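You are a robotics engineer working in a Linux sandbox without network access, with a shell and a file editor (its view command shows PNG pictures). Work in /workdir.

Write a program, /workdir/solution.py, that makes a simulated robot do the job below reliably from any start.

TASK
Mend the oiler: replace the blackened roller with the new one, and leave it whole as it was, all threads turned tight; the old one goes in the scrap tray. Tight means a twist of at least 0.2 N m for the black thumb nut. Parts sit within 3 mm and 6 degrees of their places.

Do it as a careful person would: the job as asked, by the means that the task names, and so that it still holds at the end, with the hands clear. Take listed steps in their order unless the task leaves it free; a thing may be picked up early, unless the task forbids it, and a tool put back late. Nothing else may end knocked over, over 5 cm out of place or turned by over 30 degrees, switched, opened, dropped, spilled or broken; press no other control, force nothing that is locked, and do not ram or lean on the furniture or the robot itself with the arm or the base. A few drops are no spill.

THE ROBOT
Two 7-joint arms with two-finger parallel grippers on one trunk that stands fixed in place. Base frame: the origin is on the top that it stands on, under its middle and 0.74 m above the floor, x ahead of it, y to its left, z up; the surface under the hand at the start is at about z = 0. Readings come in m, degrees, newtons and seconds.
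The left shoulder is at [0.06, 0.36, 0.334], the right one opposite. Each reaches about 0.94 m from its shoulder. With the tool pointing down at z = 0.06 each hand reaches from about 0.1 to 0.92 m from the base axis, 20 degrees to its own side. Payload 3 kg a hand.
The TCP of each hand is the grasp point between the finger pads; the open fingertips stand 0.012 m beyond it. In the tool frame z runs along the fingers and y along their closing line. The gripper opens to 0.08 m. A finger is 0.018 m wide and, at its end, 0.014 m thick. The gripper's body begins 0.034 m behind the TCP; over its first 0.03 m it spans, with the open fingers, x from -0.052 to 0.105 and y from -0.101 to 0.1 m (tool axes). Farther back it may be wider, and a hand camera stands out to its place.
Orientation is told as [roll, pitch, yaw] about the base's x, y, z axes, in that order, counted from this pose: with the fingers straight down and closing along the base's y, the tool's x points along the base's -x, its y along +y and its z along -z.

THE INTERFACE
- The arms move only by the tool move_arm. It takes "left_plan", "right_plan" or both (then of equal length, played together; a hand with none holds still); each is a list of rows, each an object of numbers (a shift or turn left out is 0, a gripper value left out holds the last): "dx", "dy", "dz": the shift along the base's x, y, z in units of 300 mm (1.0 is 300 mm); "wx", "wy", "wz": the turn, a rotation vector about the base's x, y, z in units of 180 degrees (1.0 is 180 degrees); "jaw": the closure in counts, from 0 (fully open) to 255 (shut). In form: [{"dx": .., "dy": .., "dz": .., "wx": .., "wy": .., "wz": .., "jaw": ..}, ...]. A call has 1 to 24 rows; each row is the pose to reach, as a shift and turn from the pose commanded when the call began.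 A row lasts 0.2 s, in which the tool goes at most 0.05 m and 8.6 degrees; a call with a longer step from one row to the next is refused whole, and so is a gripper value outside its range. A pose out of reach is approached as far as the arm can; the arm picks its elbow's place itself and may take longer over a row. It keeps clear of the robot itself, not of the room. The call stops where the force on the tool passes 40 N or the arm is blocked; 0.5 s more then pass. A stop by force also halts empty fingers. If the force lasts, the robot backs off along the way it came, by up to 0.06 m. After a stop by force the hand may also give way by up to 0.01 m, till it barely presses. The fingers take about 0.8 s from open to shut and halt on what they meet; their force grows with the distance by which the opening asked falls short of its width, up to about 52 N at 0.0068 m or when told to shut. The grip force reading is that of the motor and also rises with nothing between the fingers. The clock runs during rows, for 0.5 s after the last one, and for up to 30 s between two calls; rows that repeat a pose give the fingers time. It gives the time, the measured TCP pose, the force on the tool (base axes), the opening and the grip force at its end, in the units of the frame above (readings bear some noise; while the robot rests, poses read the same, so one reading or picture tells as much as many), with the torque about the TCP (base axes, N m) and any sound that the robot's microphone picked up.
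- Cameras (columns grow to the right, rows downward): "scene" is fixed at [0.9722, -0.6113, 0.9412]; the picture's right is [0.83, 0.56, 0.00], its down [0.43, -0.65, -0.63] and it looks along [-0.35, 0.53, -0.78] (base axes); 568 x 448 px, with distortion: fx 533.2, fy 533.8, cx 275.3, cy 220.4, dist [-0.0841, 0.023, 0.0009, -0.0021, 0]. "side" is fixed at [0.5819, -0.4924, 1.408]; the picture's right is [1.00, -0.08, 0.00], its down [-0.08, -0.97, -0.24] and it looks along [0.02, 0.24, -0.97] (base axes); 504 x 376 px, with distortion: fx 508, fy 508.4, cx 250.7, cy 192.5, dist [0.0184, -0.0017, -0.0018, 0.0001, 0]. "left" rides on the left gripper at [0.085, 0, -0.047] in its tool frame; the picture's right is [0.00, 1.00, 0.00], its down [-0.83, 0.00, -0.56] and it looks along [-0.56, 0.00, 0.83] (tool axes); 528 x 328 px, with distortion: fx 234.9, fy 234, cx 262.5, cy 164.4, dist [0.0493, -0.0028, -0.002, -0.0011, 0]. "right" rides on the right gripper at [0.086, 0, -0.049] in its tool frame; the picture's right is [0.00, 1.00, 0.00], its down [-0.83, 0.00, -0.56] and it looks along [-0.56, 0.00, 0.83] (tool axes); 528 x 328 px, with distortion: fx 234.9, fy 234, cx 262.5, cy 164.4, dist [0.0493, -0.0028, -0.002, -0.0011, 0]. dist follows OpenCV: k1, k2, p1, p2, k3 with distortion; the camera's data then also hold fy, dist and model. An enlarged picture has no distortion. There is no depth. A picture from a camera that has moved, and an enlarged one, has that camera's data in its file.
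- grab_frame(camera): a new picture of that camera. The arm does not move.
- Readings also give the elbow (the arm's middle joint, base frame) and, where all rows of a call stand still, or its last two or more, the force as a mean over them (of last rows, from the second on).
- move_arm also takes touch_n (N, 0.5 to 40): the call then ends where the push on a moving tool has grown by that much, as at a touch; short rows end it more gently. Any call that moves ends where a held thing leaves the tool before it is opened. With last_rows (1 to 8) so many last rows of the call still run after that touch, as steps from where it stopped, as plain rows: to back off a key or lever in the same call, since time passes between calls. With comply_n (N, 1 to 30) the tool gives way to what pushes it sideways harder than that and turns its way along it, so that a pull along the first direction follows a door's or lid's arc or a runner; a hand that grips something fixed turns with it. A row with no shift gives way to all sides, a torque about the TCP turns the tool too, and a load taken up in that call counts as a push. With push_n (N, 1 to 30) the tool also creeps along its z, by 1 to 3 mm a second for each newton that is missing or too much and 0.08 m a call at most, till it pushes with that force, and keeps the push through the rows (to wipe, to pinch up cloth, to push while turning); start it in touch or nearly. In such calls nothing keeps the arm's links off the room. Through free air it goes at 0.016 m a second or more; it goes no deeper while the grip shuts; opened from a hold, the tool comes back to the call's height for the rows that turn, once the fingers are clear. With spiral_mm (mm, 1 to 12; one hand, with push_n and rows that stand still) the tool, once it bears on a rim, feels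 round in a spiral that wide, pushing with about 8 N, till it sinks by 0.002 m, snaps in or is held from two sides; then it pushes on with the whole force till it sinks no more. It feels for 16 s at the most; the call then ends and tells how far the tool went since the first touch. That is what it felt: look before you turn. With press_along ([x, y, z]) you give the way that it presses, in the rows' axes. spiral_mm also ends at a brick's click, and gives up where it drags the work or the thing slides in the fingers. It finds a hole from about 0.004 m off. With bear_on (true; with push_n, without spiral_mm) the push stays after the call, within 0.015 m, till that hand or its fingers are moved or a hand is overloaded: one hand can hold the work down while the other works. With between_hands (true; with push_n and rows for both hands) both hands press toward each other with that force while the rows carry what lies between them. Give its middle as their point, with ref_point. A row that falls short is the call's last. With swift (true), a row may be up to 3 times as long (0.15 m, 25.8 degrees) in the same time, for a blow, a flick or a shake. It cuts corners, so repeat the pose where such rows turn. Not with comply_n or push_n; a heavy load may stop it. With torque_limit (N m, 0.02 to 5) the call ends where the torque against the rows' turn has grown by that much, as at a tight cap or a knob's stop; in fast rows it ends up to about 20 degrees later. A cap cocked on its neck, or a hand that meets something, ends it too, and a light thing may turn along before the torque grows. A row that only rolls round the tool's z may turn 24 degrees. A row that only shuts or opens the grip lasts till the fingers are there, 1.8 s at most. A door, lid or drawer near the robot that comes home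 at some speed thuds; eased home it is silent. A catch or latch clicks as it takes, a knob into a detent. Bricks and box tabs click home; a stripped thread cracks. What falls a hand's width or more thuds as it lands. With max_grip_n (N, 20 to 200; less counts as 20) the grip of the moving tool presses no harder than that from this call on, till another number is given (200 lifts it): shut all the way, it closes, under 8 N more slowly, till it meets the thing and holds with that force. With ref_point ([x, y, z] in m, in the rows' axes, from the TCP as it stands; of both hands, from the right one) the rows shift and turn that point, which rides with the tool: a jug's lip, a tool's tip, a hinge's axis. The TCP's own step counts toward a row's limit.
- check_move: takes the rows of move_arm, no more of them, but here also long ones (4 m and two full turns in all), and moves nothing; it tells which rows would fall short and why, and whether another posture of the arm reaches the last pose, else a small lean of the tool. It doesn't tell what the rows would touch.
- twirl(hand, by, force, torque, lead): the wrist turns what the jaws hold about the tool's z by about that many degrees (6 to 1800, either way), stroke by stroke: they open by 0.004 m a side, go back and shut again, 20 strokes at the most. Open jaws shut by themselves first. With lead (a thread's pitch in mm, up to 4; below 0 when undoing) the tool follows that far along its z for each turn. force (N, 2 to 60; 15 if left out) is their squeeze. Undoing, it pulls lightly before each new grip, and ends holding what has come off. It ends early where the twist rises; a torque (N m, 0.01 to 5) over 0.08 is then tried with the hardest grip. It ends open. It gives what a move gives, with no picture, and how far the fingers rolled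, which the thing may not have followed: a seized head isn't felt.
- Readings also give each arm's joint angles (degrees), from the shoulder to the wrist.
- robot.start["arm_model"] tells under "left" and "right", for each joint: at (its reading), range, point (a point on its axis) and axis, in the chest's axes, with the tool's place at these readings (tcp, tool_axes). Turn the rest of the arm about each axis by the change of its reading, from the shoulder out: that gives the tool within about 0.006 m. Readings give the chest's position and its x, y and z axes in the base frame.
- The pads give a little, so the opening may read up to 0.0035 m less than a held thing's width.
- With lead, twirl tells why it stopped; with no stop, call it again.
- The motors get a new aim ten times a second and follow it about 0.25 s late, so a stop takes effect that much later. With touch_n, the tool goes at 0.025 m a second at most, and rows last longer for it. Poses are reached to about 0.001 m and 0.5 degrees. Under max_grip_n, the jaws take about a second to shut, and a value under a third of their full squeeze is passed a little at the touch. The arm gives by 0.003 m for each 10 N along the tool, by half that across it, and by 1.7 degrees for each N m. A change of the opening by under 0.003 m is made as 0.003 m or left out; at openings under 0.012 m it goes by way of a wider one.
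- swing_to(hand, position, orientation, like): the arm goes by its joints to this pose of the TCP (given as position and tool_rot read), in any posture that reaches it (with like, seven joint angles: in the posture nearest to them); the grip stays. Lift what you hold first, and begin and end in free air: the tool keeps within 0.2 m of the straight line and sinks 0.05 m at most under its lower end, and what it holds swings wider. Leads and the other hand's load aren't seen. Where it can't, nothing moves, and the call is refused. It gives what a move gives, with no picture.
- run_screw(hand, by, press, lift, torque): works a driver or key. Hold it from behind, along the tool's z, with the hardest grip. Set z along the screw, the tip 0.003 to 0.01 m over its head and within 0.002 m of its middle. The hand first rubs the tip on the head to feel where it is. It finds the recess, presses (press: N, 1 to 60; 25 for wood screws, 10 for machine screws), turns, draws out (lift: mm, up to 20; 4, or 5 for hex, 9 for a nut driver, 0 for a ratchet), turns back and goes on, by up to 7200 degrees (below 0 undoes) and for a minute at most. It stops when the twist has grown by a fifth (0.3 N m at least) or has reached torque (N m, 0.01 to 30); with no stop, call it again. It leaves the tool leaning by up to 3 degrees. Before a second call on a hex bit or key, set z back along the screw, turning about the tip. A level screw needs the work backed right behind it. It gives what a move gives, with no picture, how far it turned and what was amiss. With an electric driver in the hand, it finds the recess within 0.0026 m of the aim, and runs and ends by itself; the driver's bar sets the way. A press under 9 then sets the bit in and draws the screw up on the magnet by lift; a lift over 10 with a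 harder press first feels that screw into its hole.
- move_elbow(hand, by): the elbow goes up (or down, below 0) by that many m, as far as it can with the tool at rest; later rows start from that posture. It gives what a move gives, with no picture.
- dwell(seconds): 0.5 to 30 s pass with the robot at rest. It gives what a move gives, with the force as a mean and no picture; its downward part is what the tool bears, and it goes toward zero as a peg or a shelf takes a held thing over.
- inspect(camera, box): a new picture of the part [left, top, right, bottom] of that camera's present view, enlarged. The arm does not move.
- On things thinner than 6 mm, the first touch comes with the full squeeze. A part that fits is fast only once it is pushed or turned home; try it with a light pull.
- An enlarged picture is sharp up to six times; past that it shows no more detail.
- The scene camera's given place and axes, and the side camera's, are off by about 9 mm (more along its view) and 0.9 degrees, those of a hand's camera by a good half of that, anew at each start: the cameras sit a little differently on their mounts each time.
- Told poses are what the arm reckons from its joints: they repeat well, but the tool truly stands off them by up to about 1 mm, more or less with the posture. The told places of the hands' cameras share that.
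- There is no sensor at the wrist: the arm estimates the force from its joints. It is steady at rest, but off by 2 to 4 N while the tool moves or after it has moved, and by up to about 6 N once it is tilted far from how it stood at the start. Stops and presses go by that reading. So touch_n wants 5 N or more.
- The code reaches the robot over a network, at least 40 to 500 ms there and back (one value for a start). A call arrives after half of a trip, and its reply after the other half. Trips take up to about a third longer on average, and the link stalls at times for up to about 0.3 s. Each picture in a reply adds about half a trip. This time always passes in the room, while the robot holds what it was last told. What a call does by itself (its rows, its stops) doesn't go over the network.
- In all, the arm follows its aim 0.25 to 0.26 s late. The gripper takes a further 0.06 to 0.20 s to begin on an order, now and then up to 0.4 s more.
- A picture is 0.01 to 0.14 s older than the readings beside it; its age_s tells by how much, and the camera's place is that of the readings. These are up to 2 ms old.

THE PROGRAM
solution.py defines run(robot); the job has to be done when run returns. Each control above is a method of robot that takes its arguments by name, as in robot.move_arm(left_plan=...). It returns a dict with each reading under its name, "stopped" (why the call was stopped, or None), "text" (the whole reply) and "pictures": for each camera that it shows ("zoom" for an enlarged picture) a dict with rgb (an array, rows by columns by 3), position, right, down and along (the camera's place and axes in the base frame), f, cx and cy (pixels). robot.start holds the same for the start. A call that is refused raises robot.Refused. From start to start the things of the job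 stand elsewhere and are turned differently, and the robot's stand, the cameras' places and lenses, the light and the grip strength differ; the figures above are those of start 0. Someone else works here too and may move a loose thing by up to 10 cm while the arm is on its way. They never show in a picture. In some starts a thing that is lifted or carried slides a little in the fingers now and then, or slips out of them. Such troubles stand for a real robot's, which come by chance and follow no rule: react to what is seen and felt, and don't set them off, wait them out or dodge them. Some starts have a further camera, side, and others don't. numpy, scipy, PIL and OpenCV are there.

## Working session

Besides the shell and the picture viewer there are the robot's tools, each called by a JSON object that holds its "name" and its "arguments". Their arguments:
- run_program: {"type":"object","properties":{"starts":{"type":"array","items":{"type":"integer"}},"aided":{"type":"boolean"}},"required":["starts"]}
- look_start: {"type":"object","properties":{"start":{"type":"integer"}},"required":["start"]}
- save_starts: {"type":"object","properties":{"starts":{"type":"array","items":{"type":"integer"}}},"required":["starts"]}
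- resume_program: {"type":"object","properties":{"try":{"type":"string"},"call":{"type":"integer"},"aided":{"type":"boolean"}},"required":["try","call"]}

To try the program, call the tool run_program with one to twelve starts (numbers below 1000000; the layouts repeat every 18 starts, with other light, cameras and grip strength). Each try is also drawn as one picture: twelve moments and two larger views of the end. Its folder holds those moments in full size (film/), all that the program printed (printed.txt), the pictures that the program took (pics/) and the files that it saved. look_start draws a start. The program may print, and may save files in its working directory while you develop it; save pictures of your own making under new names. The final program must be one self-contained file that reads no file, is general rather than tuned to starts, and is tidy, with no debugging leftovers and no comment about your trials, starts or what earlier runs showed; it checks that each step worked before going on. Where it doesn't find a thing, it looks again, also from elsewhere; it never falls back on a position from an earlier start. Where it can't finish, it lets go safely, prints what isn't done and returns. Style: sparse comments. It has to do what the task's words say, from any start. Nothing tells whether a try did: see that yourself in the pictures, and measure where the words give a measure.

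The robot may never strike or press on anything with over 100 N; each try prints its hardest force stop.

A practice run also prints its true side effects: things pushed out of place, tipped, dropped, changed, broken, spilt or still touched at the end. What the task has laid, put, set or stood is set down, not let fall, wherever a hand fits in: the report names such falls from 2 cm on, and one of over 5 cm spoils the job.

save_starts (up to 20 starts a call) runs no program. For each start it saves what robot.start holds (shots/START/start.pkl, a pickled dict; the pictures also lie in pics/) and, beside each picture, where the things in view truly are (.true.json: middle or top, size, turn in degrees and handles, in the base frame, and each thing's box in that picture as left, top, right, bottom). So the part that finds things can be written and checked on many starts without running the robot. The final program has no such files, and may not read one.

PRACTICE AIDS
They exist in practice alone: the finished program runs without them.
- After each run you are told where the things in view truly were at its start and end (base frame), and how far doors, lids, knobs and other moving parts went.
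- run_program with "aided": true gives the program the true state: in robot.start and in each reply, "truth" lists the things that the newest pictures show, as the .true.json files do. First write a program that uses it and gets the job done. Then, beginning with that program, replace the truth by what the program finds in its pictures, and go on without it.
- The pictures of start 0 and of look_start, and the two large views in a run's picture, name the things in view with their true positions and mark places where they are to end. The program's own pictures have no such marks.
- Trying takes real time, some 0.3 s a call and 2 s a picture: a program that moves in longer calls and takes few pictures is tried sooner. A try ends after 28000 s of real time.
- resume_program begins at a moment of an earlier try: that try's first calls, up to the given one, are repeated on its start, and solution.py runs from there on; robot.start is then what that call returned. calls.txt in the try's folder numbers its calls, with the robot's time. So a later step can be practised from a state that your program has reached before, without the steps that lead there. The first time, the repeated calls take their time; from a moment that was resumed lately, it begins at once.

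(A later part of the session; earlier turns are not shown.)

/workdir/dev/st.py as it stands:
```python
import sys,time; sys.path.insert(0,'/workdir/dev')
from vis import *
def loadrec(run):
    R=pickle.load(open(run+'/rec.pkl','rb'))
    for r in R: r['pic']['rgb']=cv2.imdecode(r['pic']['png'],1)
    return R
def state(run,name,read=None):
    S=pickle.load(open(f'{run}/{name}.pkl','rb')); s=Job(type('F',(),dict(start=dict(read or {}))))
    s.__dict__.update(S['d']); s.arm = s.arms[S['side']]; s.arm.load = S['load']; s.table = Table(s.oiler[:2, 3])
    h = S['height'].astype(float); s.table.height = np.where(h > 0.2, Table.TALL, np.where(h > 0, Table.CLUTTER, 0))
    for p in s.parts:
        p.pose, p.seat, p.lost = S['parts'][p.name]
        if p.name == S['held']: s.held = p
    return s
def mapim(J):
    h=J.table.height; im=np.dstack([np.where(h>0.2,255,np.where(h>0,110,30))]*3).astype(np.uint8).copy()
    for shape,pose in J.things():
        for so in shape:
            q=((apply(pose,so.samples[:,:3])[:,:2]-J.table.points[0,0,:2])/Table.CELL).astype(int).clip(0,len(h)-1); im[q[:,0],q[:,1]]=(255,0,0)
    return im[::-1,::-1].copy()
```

```bash
cd /workdir && cat build.sh && wc -l src/*.py && cat src/f_job.py
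```

```text
#!/bin/bash
cd /workdir; cat src/[a-z]_*.py > solution.py; for f in "$@"; do cat dev/$f.py >> solution.py; done; python -m py_compile solution.py && wc -l solution.py
  147 src/a_core.py
  121 src/b_parts.py
  246 src/c_view.py
   53 src/d_table.py
  181 src/e_arm.py
   64 src/e_grips.py
  652 src/f_job.py
 1464 total


# ---------------------------------------------------------------- what is known of the bench

class Bench:
    """The things of the job, where they are, and the looking that keeps this up to date."""

    def __init__(self, robot):
        self.robot = robot
        self.arms = {side: Arm(robot, side) for side in ('left', 'right')}
        self.arm = self.oiler = self.table = self.wood = None
        self.mount = np.eye(4)
        self.snags = []                        # poses on the way to which the hand has met something unseen
        self.held, self.hold = None, None      # the part in the hand, and its pose in the hand's frame
        self.tipped = False                    # the wick has been tipped where it lies
        self.old, self.new = roller('blackened roller', SOOT), roller('new roller', WHITE)
        self.upper, self.wick, self.bridge = roller('yellow roller', YELLOW), wick_bar(), bridge()
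        self.nuts = [thumb_nut('first'), thumb_nut('second')]
        self.tray = Part('scrap tray', RED, TRAY, (0.099, 0.054), 0.024)
        self.parts = [self.old, self.new, self.upper, self.wick, self.bridge, *self.nuts, self.tray]

    def things(self, *but):
        """The shapes and poses of what is known to stand about."""
        return [(FRAME, self.oiler)] + [(p.shape, p.pose) for p in self.parts if p.pose is not None and p not in but]

    def surfaces(self, but=None):
        """Points on what is known to stand about."""
        return np.vstack([apply(self.oiler, PLATE), *(wires(*thing) for thing in self.things(but))])

    def obstacles(self, centre, radius, known=None, but=None):
        """The tops of all that stands near a place; the oiler and the known part count by their shapes alone."""
        tops = self.table.tops()
        for shape, pose in [(BASE, self.oiler)] + ([(known.shape, known.pose)] if known else []):
            into = inverse(flattened(pose))
            outline, points = corners(shape, into @ pose)[:, :2], apply(into, tops)[:, :2]
            tops = tops[((points < outline.min(0) - 0.017) | (points > outline.max(0) + 0.017)).any(1)]
        tops = np.vstack([tops, self.surfaces(but)])
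        return tops[norm(tops[:, :2] - centre[:2], axis=1) < radius]

    def travel(self, goal, height=CARRY):
        """Brings the hand over a goal, high enough for it and its load, and higher past anything tall."""
        arm = self.arm
        load = corners(self.held.shape, self.hold) if self.held else np.zeros((1, 3))
        hang = max(pose[2, 3] - min(underside(pose), apply(pose, load)[:, 2].min()) for pose in arm.path(goal))
        top = max(corners(*thing)[:, 2].max() for thing in self.things())
        goal = at_height(goal, max(height, top + hang + 0.008))
        arm.rise(goal[2, 3])
        gaps = self.table.distance_to_tall([pose[:3, 3] for pose in arm.path(goal)])
        if gaps.min() < min(0.14, gaps[0], gaps[-1]) - 0.01 and goal[2, 3] < HIGH:
            arm.rise(HIGH)
            arm.go(at_height(goal, HIGH))
        arm.go(goal)

    def look(self):
        arm = self.arm
        view = View(self.robot.grab_frame(camera=arm.side)['pictures'][arm.side], self.mount, self.wood)
        return view.without(fingers(arm.opening), arm.pose)

    def circle(self, centre, height):
        """Four views of a place, from all round."""
        arm, views = self.arm, []
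        outward = centre - arm.shoulder[:2]
        place = arm.shoulder[:2] + outward * np.clip(norm(outward), 0.36, 0.72) / norm(outward)
        if self.table.distance_to_tall([place])[0] < 0.13:
            height = max(height, 0.3)
        for twist in sorted((-135, -45, 45, 135), reverse=bool(arm.twist(arm.pose) > 0)):
            self.travel(arm.twisted(place, twist), height)
            views.append(self.look())
        return views

    def unknown(self, view, wanted=None):
        """The view without the things whose places are known, save the one that is wanted."""
        for shape, pose in self.things(wanted):
            view = view.without(shape, pose, 5)
        return view.without(self.held.shape, self.arm.pose @ self.hold, 21) if self.held else view

    def use_arm(self, side):
        if self.arm is not self.arms[side]:
            idle = self.arms['left' if side == 'right' else 'right']
            idle.rise(HIGH + 0.05)
            idle.go(frame((0.38, 0.5 * idle.sign, 0.45)))
            self.arm = self.arms[side]
            self.arm.grip(0.08)
        self.arm.rise(HIGH)

    def find_oiler(self):
        scan = [(x, y) for x in (0.6, 0.4) for y in (-0.15, 0.15, -0.4, 0.4)]
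        for place in [*blue_places(self.robot.start['pictures'].values())][:3] + scan:
            for _ in range(2):
                self.use_arm('left' if place[1] > 0 else 'right')
                self.arm.go(self.arm.twisted((*place, HIGH), -45))
                views = [self.look()]
                pose, support = best_of(
                    fit(views, WHOLE, at_height(guess, 0), spread_of((0.015, 0.015, 0.012), (0, 0, 6)))
                    for guess, _ in patches(views, STEEL, (0.07, 0.028), [0.1], place, 0.2, 3))
                if support < 0.55:
                    break
                place = pose[:2, 3]
                if place[1] * self.arm.sign > -0.03:
                    return flattened(pose)
        raise Mishap('the oiler was not found')

    def survey(self):
        """Looks at the oiler from all round, which gives its pose and the true place of the hand's camera."""
        rough, views, guesses = self.find_oiler(), [], []
        for twist, ahead, aside, height in ((-135, 0.02, 0.05, HIGH), (-45, 0.02, -0.05, HIGH), (45, 0.02, 0.05, HIGH),
                                            (135, 0.02, -0.05, HIGH), (135, 0, 0.03, 0.21), (45, 0.02, -0.03, 0.21),
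                                            (-45, 0, 0.03, 0.21), (-135, 0.02, -0.03, 0.21)):
            self.arm.go(self.arm.twisted((*rough[:2, 3], height), twist) @ frame((-ahead, aside)))
            view = self.look()
            guess, support = fit([view], WHOLE, rough, spread_of((0.018, 0.018, 0.012), (0, 0, 3)), 5)
            if support > 0.55:
                views.append(view)
                guesses.append(guess)
        if len(views) < 4:
            raise Mishap('the oiler was not seen clearly')
        oiler, mount, support = calibrate(views, WHOLE, guesses)
        if support < 0.55:
            raise Mishap('the views of the oiler do not agree')
        self.oiler, self.mount, self.wood = oiler, mount, np.median([view.wood for view in views], 0)
        places = [(0, 0, z) for z in (0.015, 0.015, 0.045, 0.075, POST_TOP)] + [(*stud, 0.1) for stud in STUDS]
        for part, place in zip(self.parts, places):
            part.seat = oiler @ frame(place)
            part.pose = None if part is self.new else part.seat
        self.table = Table(oiler[:2, 3])
        missing = [part for part in (self.tray, self.new) if not self.recognise(part, views[:4], oiler[:2, 3], 0.5)]
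        for view in views[:4]:
            self.table.update(self.unknown(view), overview=True)
        for part in missing:
            self.locate(part)
        return True

    def recognise(self, part, views, centre, radius):
        """Takes the best sighting of a part on the table as its pose, if it is good enough."""
        pose, quality = best_of(seen for view in views for seen in find(self.unknown(view, part), part, centre, radius))
        if quality < (0.56 if part is self.tray else 0.66):
            return False
        part.pose = flattened(pose)
        return True

    def confirm(self, part, view, enough):
        """Measures a part anew where it is thought to stand; false if it should be seen there but is not."""
        view = view.behind(self.things(part, self.tray))
        if view.sees(wires(part.shape, part.pose)).mean() < 0.4:
            return True
        spread = spread_of((0.004, 0.004, 0), (0, 0, 0 if part in self.nuts else 2))
        pose, support = fit([view], part.shape, part.pose, spread)
        if support > enough:
            part.pose = pose
        return support > enough

    def apart(self, part, views):
        """The views without the other things that have the part's colour."""
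        for other in self.parts:
            if other is not part and other.colour is part.colour and other.pose is not None:
                points = corners(other.shape)
                hull = box(*zip(points.min(0), points.max(0)))
                views = [view.without([hull], other.pose, 7) for view in views]
        return views

    def examine(self, part, centre, final=False):
        """Measures from close by how a part lies near a place, if it does; once more if it lies well off that place."""
        things = self.things(part, self.tray)
        views = [view.behind(things) for view in self.apart(part, self.circle(centre, 0.21))]
        guesses = [] if part.pose is None else [part.pose]
        for place, _ in patches(views, part.colour, part.patch, np.arange(0.005, 0.135, 0.005), centre, 0.14, 2):
            guesses += likely_poses(views, part, place)
        pose, support = identify(views, part, guesses + [part.seat] * (part not in self.nuts), things)
        if support < part.proof:
            return False
        part.place(pose)
        for view in views:
            self.table.update(self.unknown(view))
        return final or norm(pose[:2, 3] - centre) < 0.07 or self.examine(part, pose[:2, 3], final=True)

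    def locate(self, part):
        """Looks for a part however it lies: where it was last, then from high up all round."""
        centres = [self.oiler[:2, 3] + (x, y * self.arm.sign) for x, y in ((0, 0), (0.15, 0.25), (-0.2, 0.25), (-0.2, -0.2))]
        if part.pose is not None:
            if part is not self.tray and self.examine(part, part.pose[:2, 3]):
                return
            centres.insert(0, part.pose[:2, 3])
        for centre in centres:
            views = self.circle(centre, HIGH)
            if part is self.tray:
                found = self.recognise(part, views, centre, 0.4)
            else:
                spots = patches(self.apart(part, views), part.colour, part.patch, np.arange(0.01, 0.135, 0.01), centre, 0.35, 3)
                found = any(self.examine(part, place[:2, 3]) for place, _ in spots if place[0, 3] > 0.2)
            if found:
                return
        raise Failure(f'the {part.name} was not found')

    def check_hold(self):
        """Measures how the held part sits in the fingers."""
        part, hand, views = self.held, self.arm.pose, [self.look()]
        shape = [Solid(apply(self.hold, solid.corners)) for solid in part.shape]
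        turn = (1, 5, 8) if part is self.bridge else 0 if part in self.nuts and tilt_of(self.hold) < 3 else (0, 6, 1)
        for pitches, enough in (([0], 0.5), (range(-50, 51, 10), 0.6)):
            pose, support = best_of(fit(views, shape, hand @ turned(pitch=pitch), spread_of((0.007, 0.001, 0.007), turn), 5)
                                    for pitch in pitches)
            if support > enough:
                self.hold = inverse(hand) @ pose @ self.hold
                return


# ---------------------------------------------------------------- where to grip and where to lay things

class Planner(Bench):
    def margin(self, hand, opening, tops):
        """The room that hand and wrist have at a pose, or how well that pose and the way to it are in reach, if less."""
        above = backed(hand, 0.06)
        slack = min(self.arm.slack(hand), self.arm.slack(at_height(above, max(above[2, 3], CARRY))) + 0.005)
        wrist = norm(apply(self.oiler, PEAKS) - self.arm.wrist(hand), axis=1).min() - 0.075 - 0.002 * tilt_of(hand)
        return min(slack, wrist, clearance(hand, opening, tops)) if slack > 0 else slack - 0.02

    def snag_cost(self, hand):
        marks = ((0, 0.03, 0), (0, -0.03, 0), (0, 0, 0.05))
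        return sum(0.03 * np.exp(-(norm(apply(hand, marks) - apply(snag, marks), axis=1).mean() / 0.025) ** 2)
                   for snag in self.snags)

    def best_goal(self, part, hold, goals, tops):
        """The hand's pose that brings a part held like this to one of the goals with most room, and that room."""
        hands = [goal @ inverse(hold) for goal in goals]
        steepest = STEEPEST if part is self.old else 6
        margins = [self.margin(hand, part.opening, tops) if tilt_of(hand) < steepest else -0.05 for hand in hands]
        best = np.argmax([min(margin, 0.006) - 1e-5 * k for k, margin in enumerate(margins)])
        return hands[best], margins[best]

    def goals(self, part):
        """Where a part may end, best first, and what stands round there."""
        if part is self.old:
            goals = [self.tray.pose @ frame((x, 0, TRAY_FLOOR), yaw) for x in (0, -0.01, 0.01) for yaw in (0, 180)]
            return goals, self.obstacles(self.tray.pose[:2, 3], 0.2, self.tray)
        goals = [part.seat @ frame(yaw=yaw) for yaw in ((0, 180) if part is self.new else (0,))]
        return goals, wires(FRAME, self.oiler)

    def aim(self, part):
        """The hand's pose that brings the held part to its goal, or None if that takes another grip."""
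        if part in self.nuts:
            hand = self.arm.twisted(part.seat[:3, 3], 135) @ frame(-self.hold[:3, 3])
            return lifted(hand, THREAD) if tilt_of(self.hold) < 3 else None
        hand, margin = self.best_goal(part, self.hold, *self.goals(part))
        return hand if margin > 0.001 else None

    def plan_grasp(self, part, for_good):
        tops = self.obstacles(part.pose[:2, 3], 0.17, part)
        goals = self.goals(part) if for_good and part not in self.nuts else None
        best, best_merit = None, -np.inf
        for grasp, cost in grasps(part):
            if best_merit > 0.06 - cost:
                break
            hand = part.pose @ grasp
            here = self.margin(hand, part.opening, tops)
            there = self.best_goal(part, inverse(grasp), *goals)[1] if goals and here > -0.01 else 0.006 * (not goals)
            merit = 10 * min(here, 0.003) + np.clip(here, 0, 0.006) + 0.018 * (there > 0.002) + np.clip(there, -0.02, 0.006)
            merit -= cost + self.snag_cost(hand) + abs(self.arm.twist(hand) - self.arm.twist(self.arm.pose)) / 2e5
            if merit > best_merit:
                best, best_merit = grasp, merit
        if best is None:
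            raise Mishap(f'the {part.name} cannot be gripped as it lies')
        return best

    def free_spot(self, part):
        """The hand's pose for laying the held part on bare table, with room for it and for taking it again."""
        arm, laid = self.arm, replace(part)
< truncated lines 278-327 >
...first."""
        own, anything = wires(part.shape, part.pose), KDTree(tops[:, :2])
        hands = [part.pose @ grasp for grasp, _ in grasps(part)[::3]]
        yaws = [*(yaw_of(self.oiler) + np.arange(0, 360, 45)), *(yaw_of(part.pose) + np.arange(0, 360, 90))]
        shifts = [np.zeros(3)] + [frame(yaw=yaw)[:3, 0] * length for yaw in yaws for length in (0.05, 0.075, 0.1)]
        contacts = np.array([(anything.query((own + shift)[:, :2])[0] < 0.003).sum() for shift in shifts])
        room = [max(self.margin(frame(shift) @ hand, part.opening, tops) for hand in hands) for shift in shifts]
        merit = np.minimum(room, 0.02) - 0.02 * norm(shifts, axis=1)
        return [shifts[k] for k in np.argsort(-merit) if merit[k] > merit[0] + 0.003 and contacts[k] <= contacts[0]]

    def plan_shove(self, part):
        """The pose from which the shut fingers best push a part into the open, and the shift; None if there is none."""
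        middle, own = apply(part.pose, (0, 0, part.middle)), wires(part.shape, part.pose)
        anything, firm = self.obstacles(middle, 0.3, part, part), self.firm_obstacles(part)

        def start_of(style, shift):
            aside, height, lean, yaw = style
            way = frame((*middle[:2], own[:, 2].min()), np.degrees(np.arctan2(shift[1], shift[0])))
            backs = apply(inverse(way), own)[:, 0].min() - np.arange(0.014, 0.3, 0.005)
            hands = (backed(way @ frame((back, aside, height), yaw) @ turned(pitch=lean), 0.012) for back in backs)
            return next(hand for hand in hands if clearance(hand, 0, own) > 0.004)

        def cost(style, shift):
            start = start_of(style, shift)
            hands = [frame(share * shift) @ start for share in np.linspace(0, 1, 6)]
            room = min(0.004, underside(start), *(self.margin(hand, 0, firm) for hand in hands))
            spare = min(0.004, *(clearance(hand, 0, anything) for hand in hands[::2])) if room > -0.006 else -0.02
            return self.snag_cost(start) - room - 0.2 * spare + 0.05 * abs(style[0]) + abs(style[2]) / 1e5

        best, least = None, 0.007
        for shift in self.shifts(part, anything):
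            found = differential_evolution(cost, ((-0.012, 0.012), (0.004, 0.01), (-32, 45), (-45, 360)), (shift,),
                                           strategy='rand1bin', popsize=8, maxiter=25, seed=0, polish=False)
            if found.fun < least - 0.001:
                best, least = (start_of(found.x, shift), shift), found.fun
            if least < -0.003:
                break
        return best

    def plan_tipping(self, part):
        """The pose from which to roll a part off its side; None unless it lies so, untried and with room."""
        for hand in [] if self.tipped else tipping(part):
            stroke = [frame(-length * part.pose[:2, 2]) @ hand for length in (0, 0.021, 0.042)]
            if min(self.margin(pose, 0, self.firm_obstacles(part)) for pose in stroke) > 0.003:
                return hand
        return None


# ---------------------------------------------------------------- the job

class Job(Planner):
    def approach(self, part, for_good):
        """Brings the hand over a part, looking at it on the way; gives the grasp."""
        grasp = self.plan_grasp(part, for_good)
        if part.on_table:
            self.travel(backed(part.pose @ grasp, 0.06))
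            view = self.look()
            if self.confirm(part, view, 0.6):
                self.table.update(self.unknown(view))
            else:
                self.locate(part)
            grasp = self.plan_grasp(part, for_good)
        return grasp

    def hover(self, hand, opening, part):
        """Brings the fingers close over a pose at a part, but clear of all; gives the gap."""
        tops = self.obstacles(hand[:2, 3], 0.17, part)
        gap = next((gap for gap in np.arange(0.04, 0.14, 0.01) if clearance(backed(hand, gap), opening, tops) > 0.015), 0.14)
        self.travel(backed(hand, gap))
        self.arm.grip(opening)
        self.arm.go(backed(hand, gap))
        return gap

    def descend(self, hand, gap):
        arm = self.arm
        if not (arm.settle(backed(hand, gap)) and arm.lower(hand[2, 3], up=hand[:3, 2])):
            self.snags.append(hand)
            arm.go(backed(hand, gap))
            raise Mishap('the fingers did not get all the way down')

    def shove(self, part, hand, shift):
        arm = self.arm
        gap = self.hover(hand, 0, part)
        self.descend(hand, gap)
        self.snags.append(hand)
        arm.play([arm.row(shift * share) for share in np.linspace(0.05, 1, 20)], touch_n=12)
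        part.pose = frame(arm.pose[:2, 3] - hand[:2, 3]) @ part.pose
        arm.go(backed(frame(-0.008 * shift / norm(shift)) @ arm.pose, 0.003))
        arm.go(backed(arm.pose, gap))

    def tip_over(self, part, hand):
        """Brings the fingertips against the wick and sweeps them up in an arc, as a level push would only slide it."""
        self.tipped = True
        self.descend(hand, self.hover(hand, 0, part))
        slopes = np.radians(np.r_[[0] * 5, np.linspace(65, 0, 11), [0] * 3])
        steps = 0.002 * np.c_[np.outer(np.cos(slopes), -part.pose[:2, 2]), np.sin(slopes)]
        self.arm.play([self.arm.row(shift) for shift in steps.cumsum(0)], touch_n=12)

    def take(self, part, for_good):
        arm = self.arm
        grasp = self.approach(part, for_good)
        if (hand := self.plan_tipping(part)) is not None:
            self.tip_over(part, hand)
            raise Mishap(f'the {part.name} first had to be rolled off its side')
        low = corners(part.shape, part.pose)[:, 2].min() < 0.012
        if low and self.cramped(part, part.pose @ grasp) and (push := self.plan_shove(part)):
            self.shove(part, *push)
            raise Mishap(f'the {part.name} first had to be pushed into the open')
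        gap = self.hover(part.pose @ grasp, part.opening, part)
        if part.on_table and not self.confirm(part, self.look(), 0.45):
            raise Mishap(f'the {part.name} is no longer seen in its place')
        self.descend(part.pose @ grasp, gap)
        arm.grip(0)
        if not part.width - (0.004 if tilt_of(grasp) < STEEPEST else 0.014) < arm.opening < part.width + 0.003:
            self.snags.append(part.pose @ grasp)
            raise Mishap(f'the fingers missed the {part.name}')
        hold = inverse(arm.pose) @ part.pose
        self.lift(part, frame((0, -apply(hold, (0, 0, part.middle))[1])) @ hold)

    def unscrew(self, nut):
        arm = self.arm
        hand = lifted(arm.twisted(nut.seat[:3, 3], -135), nut.grasp)
        self.reach_round(hand)
        for stroke in range(14):
            arm.spin(0, 270, LEAD)
            if abs(arm.opening - nut.width) > 0.003:
                raise Mishap(f'the fingers missed the {nut.name}')
            if stroke >= 7:
                before = arm.height
                arm.play([arm.row((0, 0, 0.003))] * 2)
                if arm.height > before + 0.0015:
                    return self.lift(nut, frame((0, 0, -nut.grasp)))
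                arm.play([arm.row((0, 0, -0.003))])
            arm.spin(LOOSE, -270)
        raise Failure(f'the {nut.name} does not come off')

    def reach_round(self, hand):
        """Brings the open fingers down round a nut on its stud."""
        self.travel(hand)
        self.arm.grip(LOOSE + 0.002)
        self.arm.settle(lifted(hand, 0.03))
        if not self.arm.lower(hand[2, 3]):
            raise Mishap('the hand met something on its way to the stud')

    def lift(self, part, hold):
        self.held, self.hold, self.tipped, part.pose = part, hold, False, None
        self.arm.load = self.arm.opening
        self.arm.rise()

    def pick(self, part, for_good):
        if part in self.nuts and part.seated:
            self.unscrew(part)
        elif self.held is not part:
            self.take(part, for_good)

    def let_go(self):
        arm, part = self.arm, self.held
        part.pose, self.held, arm.load = arm.pose @ self.hold, None, None
        arm.grip(part.width + 0.009)
        arm.rise()

    def set_down(self, hand):
        arm, over = self.arm, lifted(hand, 0.045)
        arm.go(over)
        if arm.near(over, 0.008):
            arm.lower(hand[2, 3], 0.002)
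        if not arm.near(hand, 0.011):
            self.snags.append(hand)
            raise Mishap(f'the {self.held.name} could not be set down there')
        self.let_go()

    def park(self, part):
        hand = self.free_spot(part)
        self.travel(hand)
        self.check_hold()
        self.set_down(flattened(hand) @ laying(part, self.hold)[0])
        if tilt_of(part.pose) < 4:
            part.pose = flattened(part.pose)
        else:
            part.lost = True

    def scrap(self, part):
        arm, tray = self.arm, self.tray
        stands = [arm.twisted((*tray.pose[:2, 3], 0.22), twist) @ frame((-0.02, aside))
                  for twist in range(-135, 136, 15) for aside in (-0.15, 0.15)]
        tops = self.obstacles(tray.pose[:2, 3], 0.4)
        self.travel(max(stands, key=lambda stand: min(self.margin(stand, part.opening, tops), 0.04)
                        - 0.1 * norm(stand[:2, 3] - self.oiler[:2, 3])), 0.22)
        if not self.recognise(tray, [self.look()], tray.pose[:2, 3], 0.25):
            self.locate(tray)
        if (hand := self.aim(part)) is not None:
            self.travel(hand)
            self.check_hold()
        if (hand := self.aim(part)) is not None:
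            self.set_down(hand)
            pose, support = fit([self.look()], part.shape, part.pose, spread_of((0.008, 0.008, 0.002), (0, 0, 5)))
            part.pose, part.lost = (pose, False) if support > 0.65 else (part.pose, True)

    def insert(self, part):
        """Lowers the held part into its slots or onto its studs."""
        arm, studs = self.arm, part is self.bridge or part in self.nuts
        entry = (STUD_TOP if studs else POST_TOP) + 0.008 - part.seat[2, 3] - THREAD * (part in self.nuts)
        hand = self.aim(part)
        self.travel(hand)
        arm.go(lifted(hand, entry))
        self.check_hold()
        if (hand := self.aim(part)) is None:
            return
        arm.settle(lifted(hand, entry))
        home = arm.lower(hand[2, 3], 0.002)
        if not home and studs:
            arm.feel_in()
            home = arm.lower(hand[2, 3], 0.002)
        if not home:
            raise Mishap(f'the {part.name} did not go in')
        self.let_go()
        part.pose = part.seat
        part.lost = self.seat_offset(part) is None

    def seat_offset(self, part):
        """How high over its seat a part is seen, or None if it is not seen there."""
        view = self.look() if part.seat[2, 3] >= POST_TOP else self.look().without(POSTS, self.oiler)
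        spread = spread_of((0.001, 0.001, 0.008), 0) if part in self.nuts else spread_of(0.003, (0, 2, 2))
        pose, support = fit([view], part.shape, part.seat, spread)
        return pose[2, 3] - part.seat[2, 3] if support > 0.52 else None

    def tighten(self, nut):
        """Runs a nut down its stud with a light grip, and turns on with a hard one until the fingers slip."""
        arm = self.arm
        over = lifted(arm.twisted(nut.seat[:3, 3], 135), nut.grasp)
        self.travel(over)
        offset = self.seat_offset(nut)
        if offset is None:
            nut.lost = True
            return False
        strokes = round(THREAD / LEAD) if offset > 0.0025 else 2
        self.reach_round(lifted(over, strokes * LEAD))
        for _ in range(strokes):
            arm.spin(nut.width - 0.002, -270, -LEAD)
            arm.spin(LOOSE, 270)
        arm.spin(nut.width - 0.002, -270)
        arm.spin(LOOSE, 200)
        idle = arm.resistance(LOOSE)
        twist = arm.resistance(0) - idle
        arm.grip(LOOSE)
        arm.rise()
        offset = self.seat_offset(nut)
        return twist > 0.12 and (offset is None or offset < 0.0025)

    def take_off(self, part):
        if part.on_table:
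            return True
        self.pick(part, False)
        self.park(part)

    def throw_out(self, part):
        if part.pose is not None and (np.abs(apply(inverse(self.tray.pose) @ part.pose, [
                (x, 0, 0.015) for x in (-0.072, 0.072)])) < (0.097, 0.052, 0.027)).all():
            return True
        self.pick(part, True)
        (self.park if self.aim(part) is None else self.scrap)(part)

    def put_in(self, part):
        if part.seated:
            return True
        self.pick(part, True)
        (self.park if self.aim(part) is None else self.insert)(part)

    def fasten(self, nut):
        return self.put_in(nut) and self.tighten(nut)

    def recover(self, part):
        if self.held and self.arm.slipped:
            part.pose, self.held, self.arm.load = self.arm.pose @ self.hold, None, None
        if not self.held:
            part.lost = not (part in self.nuts and part.seated)
            self.arm.grip(part.opening)
        self.arm.rise()

    def persist(self, step, part):
        """Repeats a step until it finds its work done."""
        troubled = False
        for _ in range(24):
            try:
                if troubled:
                    self.recover(part)
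                    troubled = False
                if part.lost:
                    self.locate(part)
                if step(part):
                    return
            except Mishap as mishap:
                print(f'Trying again: {mishap}')
                troubled = True
        raise Failure(f'too many tries with the {part.name}')

    def steps(self):
        stack = [self.upper, self.wick, self.bridge]
        return ([('take off', self.take_off, part) for part in self.nuts + stack[::-1]]
                + [('scrap', self.throw_out, self.old)]
                + [('put in', self.put_in, part) for part in [self.new] + stack]
                + [('fasten', self.fasten, nut) for nut in self.nuts[::-1]])

    def prepare(self):
        for _ in range(3):
            try:
                return self.survey()
            except Mishap as mishap:
                print(f'Trying again: {mishap}')
        raise Failure('the oiler could not be measured')

    def withdraw(self):
        """Lays down what is still in the hand, and takes the hand away."""
        arm = self.arm
        if self.held:
            with suppress(Mishap, Failure):
                self.park(self.held)
        if self.held:
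            with suppress(Mishap):
                arm.lower(0.015)
        arm.load = None
        with suppress(Mishap):
            arm.grip(max(arm.opening, 0.042))
            arm.rise(0.3)


def run(robot):
    job = Job(robot)
    steps = job.steps()
    try:
        job.prepare()
        while steps:
            job.persist(*steps[0][1:])
            del steps[0]
    except Exception as failure:
        print(f'Stopped, as {failure}. Not done:', ', '.join(f'{verb} the {part.name}' for verb, _, part in steps))
    job.withdraw()
```

```bash
cd /workdir && cat dev/t_tight.py; cat dev/hook.py; cat dev/sum.sh; ls runs | tail -30
```

```text
import sys,time; sys.path.insert(0,'/workdir/dev')
from st import *
run,st,name=sys.argv[1:4]
R=loadrec(run); J=state(run,st,R[-1]['read']); J.snags=[]
part=next(p for p in J.parts if p.name==name)
J.table.height[norm(J.table.points[...,:2]-J.oiler[:2,3],axis=2)<0.16]=0
for yaw in eval(sys.argv[4]):
  print('yaw',yaw)
  for y in eval(sys.argv[5]):
    row=[];t0=time.time()
    for x in (0,0.03,0.06):
        part.pose=J.oiler@frame((x,y),yaw); part.lost=False
        if overlap(wires(part.shape,part.pose),J.things(part))>0.0005: row.append('x'.ljust(44)); continue
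        g=J.plan_grasp(part,True); h=part.pose@g
        m=J.margin(h,part.opening,J.obstacles(part.pose[:2,3],0.17,part)); s=''
        if J.cramped(part,h):
            p=J.plan_shove(part); s='NONE' if p is None else f"shove {(p[1][:2]@J.oiler[:2,:2]*1000).round()} l{tilt_of(p[0]):.0f} z{p[0][2,3]*1000:.0f}"
        row.append(f"m{m*1000:4.0f} l{tilt_of(h):3.0f} z{h[2,3]*1000:.0f} {s}".ljust(44))
    print(f'{y:6.3f}',''.join(row),round(time.time()-t0),flush=True)


# ======== development hook
import pickle as _pk, traceback as _tb, sys as _sys, warnings as _w; _w.simplefilter("ignore", UserWarning)
_print = print
_REC = []
_STATE = dict(n=0, clock=0, truth={}, last=None)
def log(*a):
    with open('log.txt', 'a') as f: _print(*a, file=f)
def print(*a):
    log('PRINT', *a)
    _print(f"[{_STATE['n']} {_STATE['clock']}]", ' '.join(map(str, a)).replace('Trying again: ', '')[:90])
def _fmt(P): return np.r_[P[:3,3]*1000, Rotation.from_matrix(P[:3,:3]).as_euler('xyz',degrees=True)].round(1).tolist()
def _where():
    return '>'.join(f.name for f in _tb.extract_stack()[:-2] if f.name[0] != '_' and (hasattr(Job, f.name) or hasattr(Arm, f.name))).replace('persist>','').replace('>play','')
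class _Proxy:
    def __init__(s, robot): s.r = robot; s.start = robot.start; s.Refused = robot.Refused
    def __getattr__(s, name):
        def call(**kw):
            r = getattr(s.r, name)(**kw); _STATE['n'] += 1; _STATE['clock'] = r.get('clock') or _STATE['clock']
            h = kw.get('camera') or ('left' if 'left_plan' in kw else 'right' if 'right_plan' in kw else _STATE['last']); _STATE['last'] = h
            extra = [l[:150] for l in r['text'].split('\n') if any(w in l.lower() for w in ('sound', 'heard', 'short', 'microph', 'spiral', 'felt'))]
            if name == 'grab_frame': log(_STATE['n'], 'LOOK', _where())
            else: log(_STATE['n'], r.get('clock'), _where(), r.get(h+'_position'), r.get(h+'_tool_rot'), 'F', r.get(h+'_ft_force'), 'Tz', r.get(h+'_ft_torque',[0]*3)[2], 'op', r.get(h+'_opening'), r.get(h+'_finger_force'), 'J', [round(x) for x in r.get(h+'_joint angles',[])], ('STOP ' + r['stopped'][:160]) if r['stopped'] else '', *extra)
            if name == 'grab_frame':
                pic = dict(r['pictures'][h]); pic['png'] = cv2.imencode('.png', np.ascontiguousarray(pic.pop('rgb')))[1]
                J = _STATE['job']
                _REC.append(dict(n=_STATE['n'], tag=_where(), pic=pic, truth=r.get('truth'), hand=h, read={k: v for k, v in J.arm.reading.items() if k.startswith(h)}, mount=J.mount, wood=J.wood, oiler=J.oiler, held=J.held and J.held.name, hold=J.hold, poses={p.name: p.pose for p in J.parts}))
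                for t in r.get('truth') or []:
                    if 'centre' in t and 'nut' not in t['name']:
                        old = _STATE['truth'].get(t['name']); _STATE['truth'][t['name']] = t
                        if old and norm(np.subtract(old['centre'], t['centre'])) > 0.004 and any(w in t['name'] for w in ('tray', 'rest', 'leaflet')): log('   MOVED', t['name'], old['centre'], t['centre'])
                _STATE['now'] = r.get('truth') or []
            return r
        return call
def _err(part, pose):
    key = {'yellow roller': 'yellow upper', 'wick bar': 'wick'}.get(part.name, 'nut' if 'nut' in part.name else part.name)
    ts = [t for t in _STATE.get('now', []) if key in t['name'] and 'centre' in t]
    if not ts or pose is None: return ()
    t = min(ts, key=lambda t: norm(np.subtract(t['centre'][:2], pose[:2,3])))
    c = apply(pose, (0, 0, t['size'][2]/2))
    return 'err', ((c - t['centre']) @ pose[:3,:3] * 1000).round(1).tolist(), round(float(wrap(yaw_of(pose)-t['yaw'], 180)), 1), 'true', t['centre'], t['tilt']
_fit = fit
def fit(views, shape, guess, spread, tries=3):
    p, q = _fit(views, shape, guess, spread, tries)
    if _sys._getframe(1).f_code.co_name not in ('find', '<listcomp>', '<genexpr>', 'identify'):
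        part = _sys._getframe(1).f_locals.get('part')
        log('   FIT', _sys._getframe(1).f_code.co_name, part and part.name, round(q, 2), 'delta', _fmt(inverse(guess) @ p), *(isinstance(part, Part) and _err(part, p) or ()))
    return p, q
_find = find
def find(view, part, *a):
    out = list(_find(view, part, *a))
    log('   FIND', part.name, [(_fmt(p)[:3], round(float(q), 2)) for p, q in out], *(out and _err(part, max(out, key=lambda x: x[1])[0]) or ()))
    return out
_identify = identify
def identify(views, part, *a):
    p, q = _identify(views, part, *a); log('   IDENT', part.name, round(q, 2), _fmt(p), 'tilt', round(tilt_of(p)), *_err(part, p)); return p, q
_calibrate = calibrate
def calibrate(*a):
    o = _calibrate(*a); log('   CAL', _fmt(o[0]), _fmt(o[1]), round(o[2], 2)); return o
def _wrap(cls, name, after):
    old = getattr(cls, name)
    def _new(s, *a):
        before = getattr(s, 'hold', None); out = old(s, *a); after(s, out, before, *a); return out
    setattr(cls, name, _new)
_wrap(Bench, 'check_hold', lambda s, o, b: log('   HOLD', s.held.name, 'SAME' if b is s.hold else _fmt(s.hold @ inverse(b)), *_err(s.held, s.arm.pose @ s.hold)))
_wrap(Planner, 'plan_grasp', lambda s, o, b, part, *a: log('   GRASP', part.name, _fmt(o), 'hand', _fmt(part.pose @ o)))
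_wrap(Arm, 'resistance', lambda s, o, b, op: log('   TWIST', op, round(o, 2)))
_wrap(Bench, '__init__', lambda s, *a: _STATE.update(job=s))
_run = run
def run(robot):
    try: _run(_Proxy(robot))
    except Exception: _print(_tb.format_exc()[-500:]); log(_tb.format_exc())
    finally:
        _pk.dump(_REC, open('rec.pkl', 'wb')); _print('end', _STATE['n'], _STATE['clock'])
def _dump(s, name):
    d = {k: v for k, v in s.__dict__.items() if k in ('oiler', 'wood', 'mount', 'snags', 'hold')}
    _pk.dump(dict(d=d, side=s.arm.side, load=s.arm.load, held=s.held and s.held.name, height=s.table.height.astype(np.float16), parts={p.name: (p.pose, p.seat, p.lost) for p in s.parts}), open(name, 'wb'))
_persist = Job.persist
def _persist2(s, step, part):
    k = [(f.__name__, p) for _, f, p in s.steps()].index((step.__name__, part))
    if k < _STATE.get('skip', 0): return
    log('STEP', k, part.name, step.__name__, 'call', _STATE['n']); _dump(s, f'state{k}.pkl'); _STATE['step'] = k
    try: return _persist(s, step, part)
    except Exception as e:
        _dump(s, 'stateF.pkl'); isinstance(e, Failure) or (_print(_tb.format_exc()[-500:]), log(_tb.format_exc())); raise
Job.persist = _persist2
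_locate = Bench.locate
def _locate2(s, part):
    log('LOCATE', part.name, 'call', _STATE['n']); _dump(s, f"stateL{_STATE['n']}.pkl"); return _locate(s, part)
Bench.locate = _locate2
def _load(s, path):
    S = _pk.load(open(path, 'rb')); s.__dict__.update(S['d']); s.arm = s.arms[S['side']]; s.arm.load = S['load']; s.table = Table(s.oiler[:2, 3])
    h = S['height'].astype(float); s.table.height = np.where(h > 0.2, Table.TALL, np.where(h > 0, Table.CLUTTER, 0))
    for p in s.parts:
        p.pose, p.seat, p.lost = S['parts'][p.name]
        if p.name == S['held']: s.held = p
def _resume(path, step):
    _STATE['skip'] = step; Job.prepare = lambda s: _load(s, path)
_wrap(Planner, 'plan_shove', lambda s, o, b, part, *a: log('   SHOVE', part.name, o and (_fmt(o[0]), o[1].round(3).tolist())))
_wrap(Planner, 'plan_tipping', lambda s, o, b, part: o is None or log('   TIP', _fmt(o)))
#!/bin/bash
grep -E "STEP|FIT|FIND|CAL|MOVED|PRINT|STOP|sound|heard|IDENT|HOLD|GRASP|TWIST|LOCATE|SHOVE|TIP|DROP|spiral" $1/log.txt | grep -v "FIT survey" | sed -E 's/ (J|F) \[[^]]*\]//g; s/np.float64//g; s/stopped in row [0-9]+ \([a-z]+ hand\)://; s/; the commanded pose.*//; s/the force on the tool changed by as much as was asked/touch/' | cut -c1-${2:-190}
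029_start118
029_start119
029_start120
029_start121
029_start122
029_start123
029_start124
029_start125
030_start120
031_start120
032_start120
033_start120
034_start126
034_start127
034_start128
034_start129
034_start130
034_start131
034_start137
034_start138
035_start132
035_start133
035_start134
035_start135
035_start136
035_start139
035_start140
035_start141
035_start142
035_start143
```

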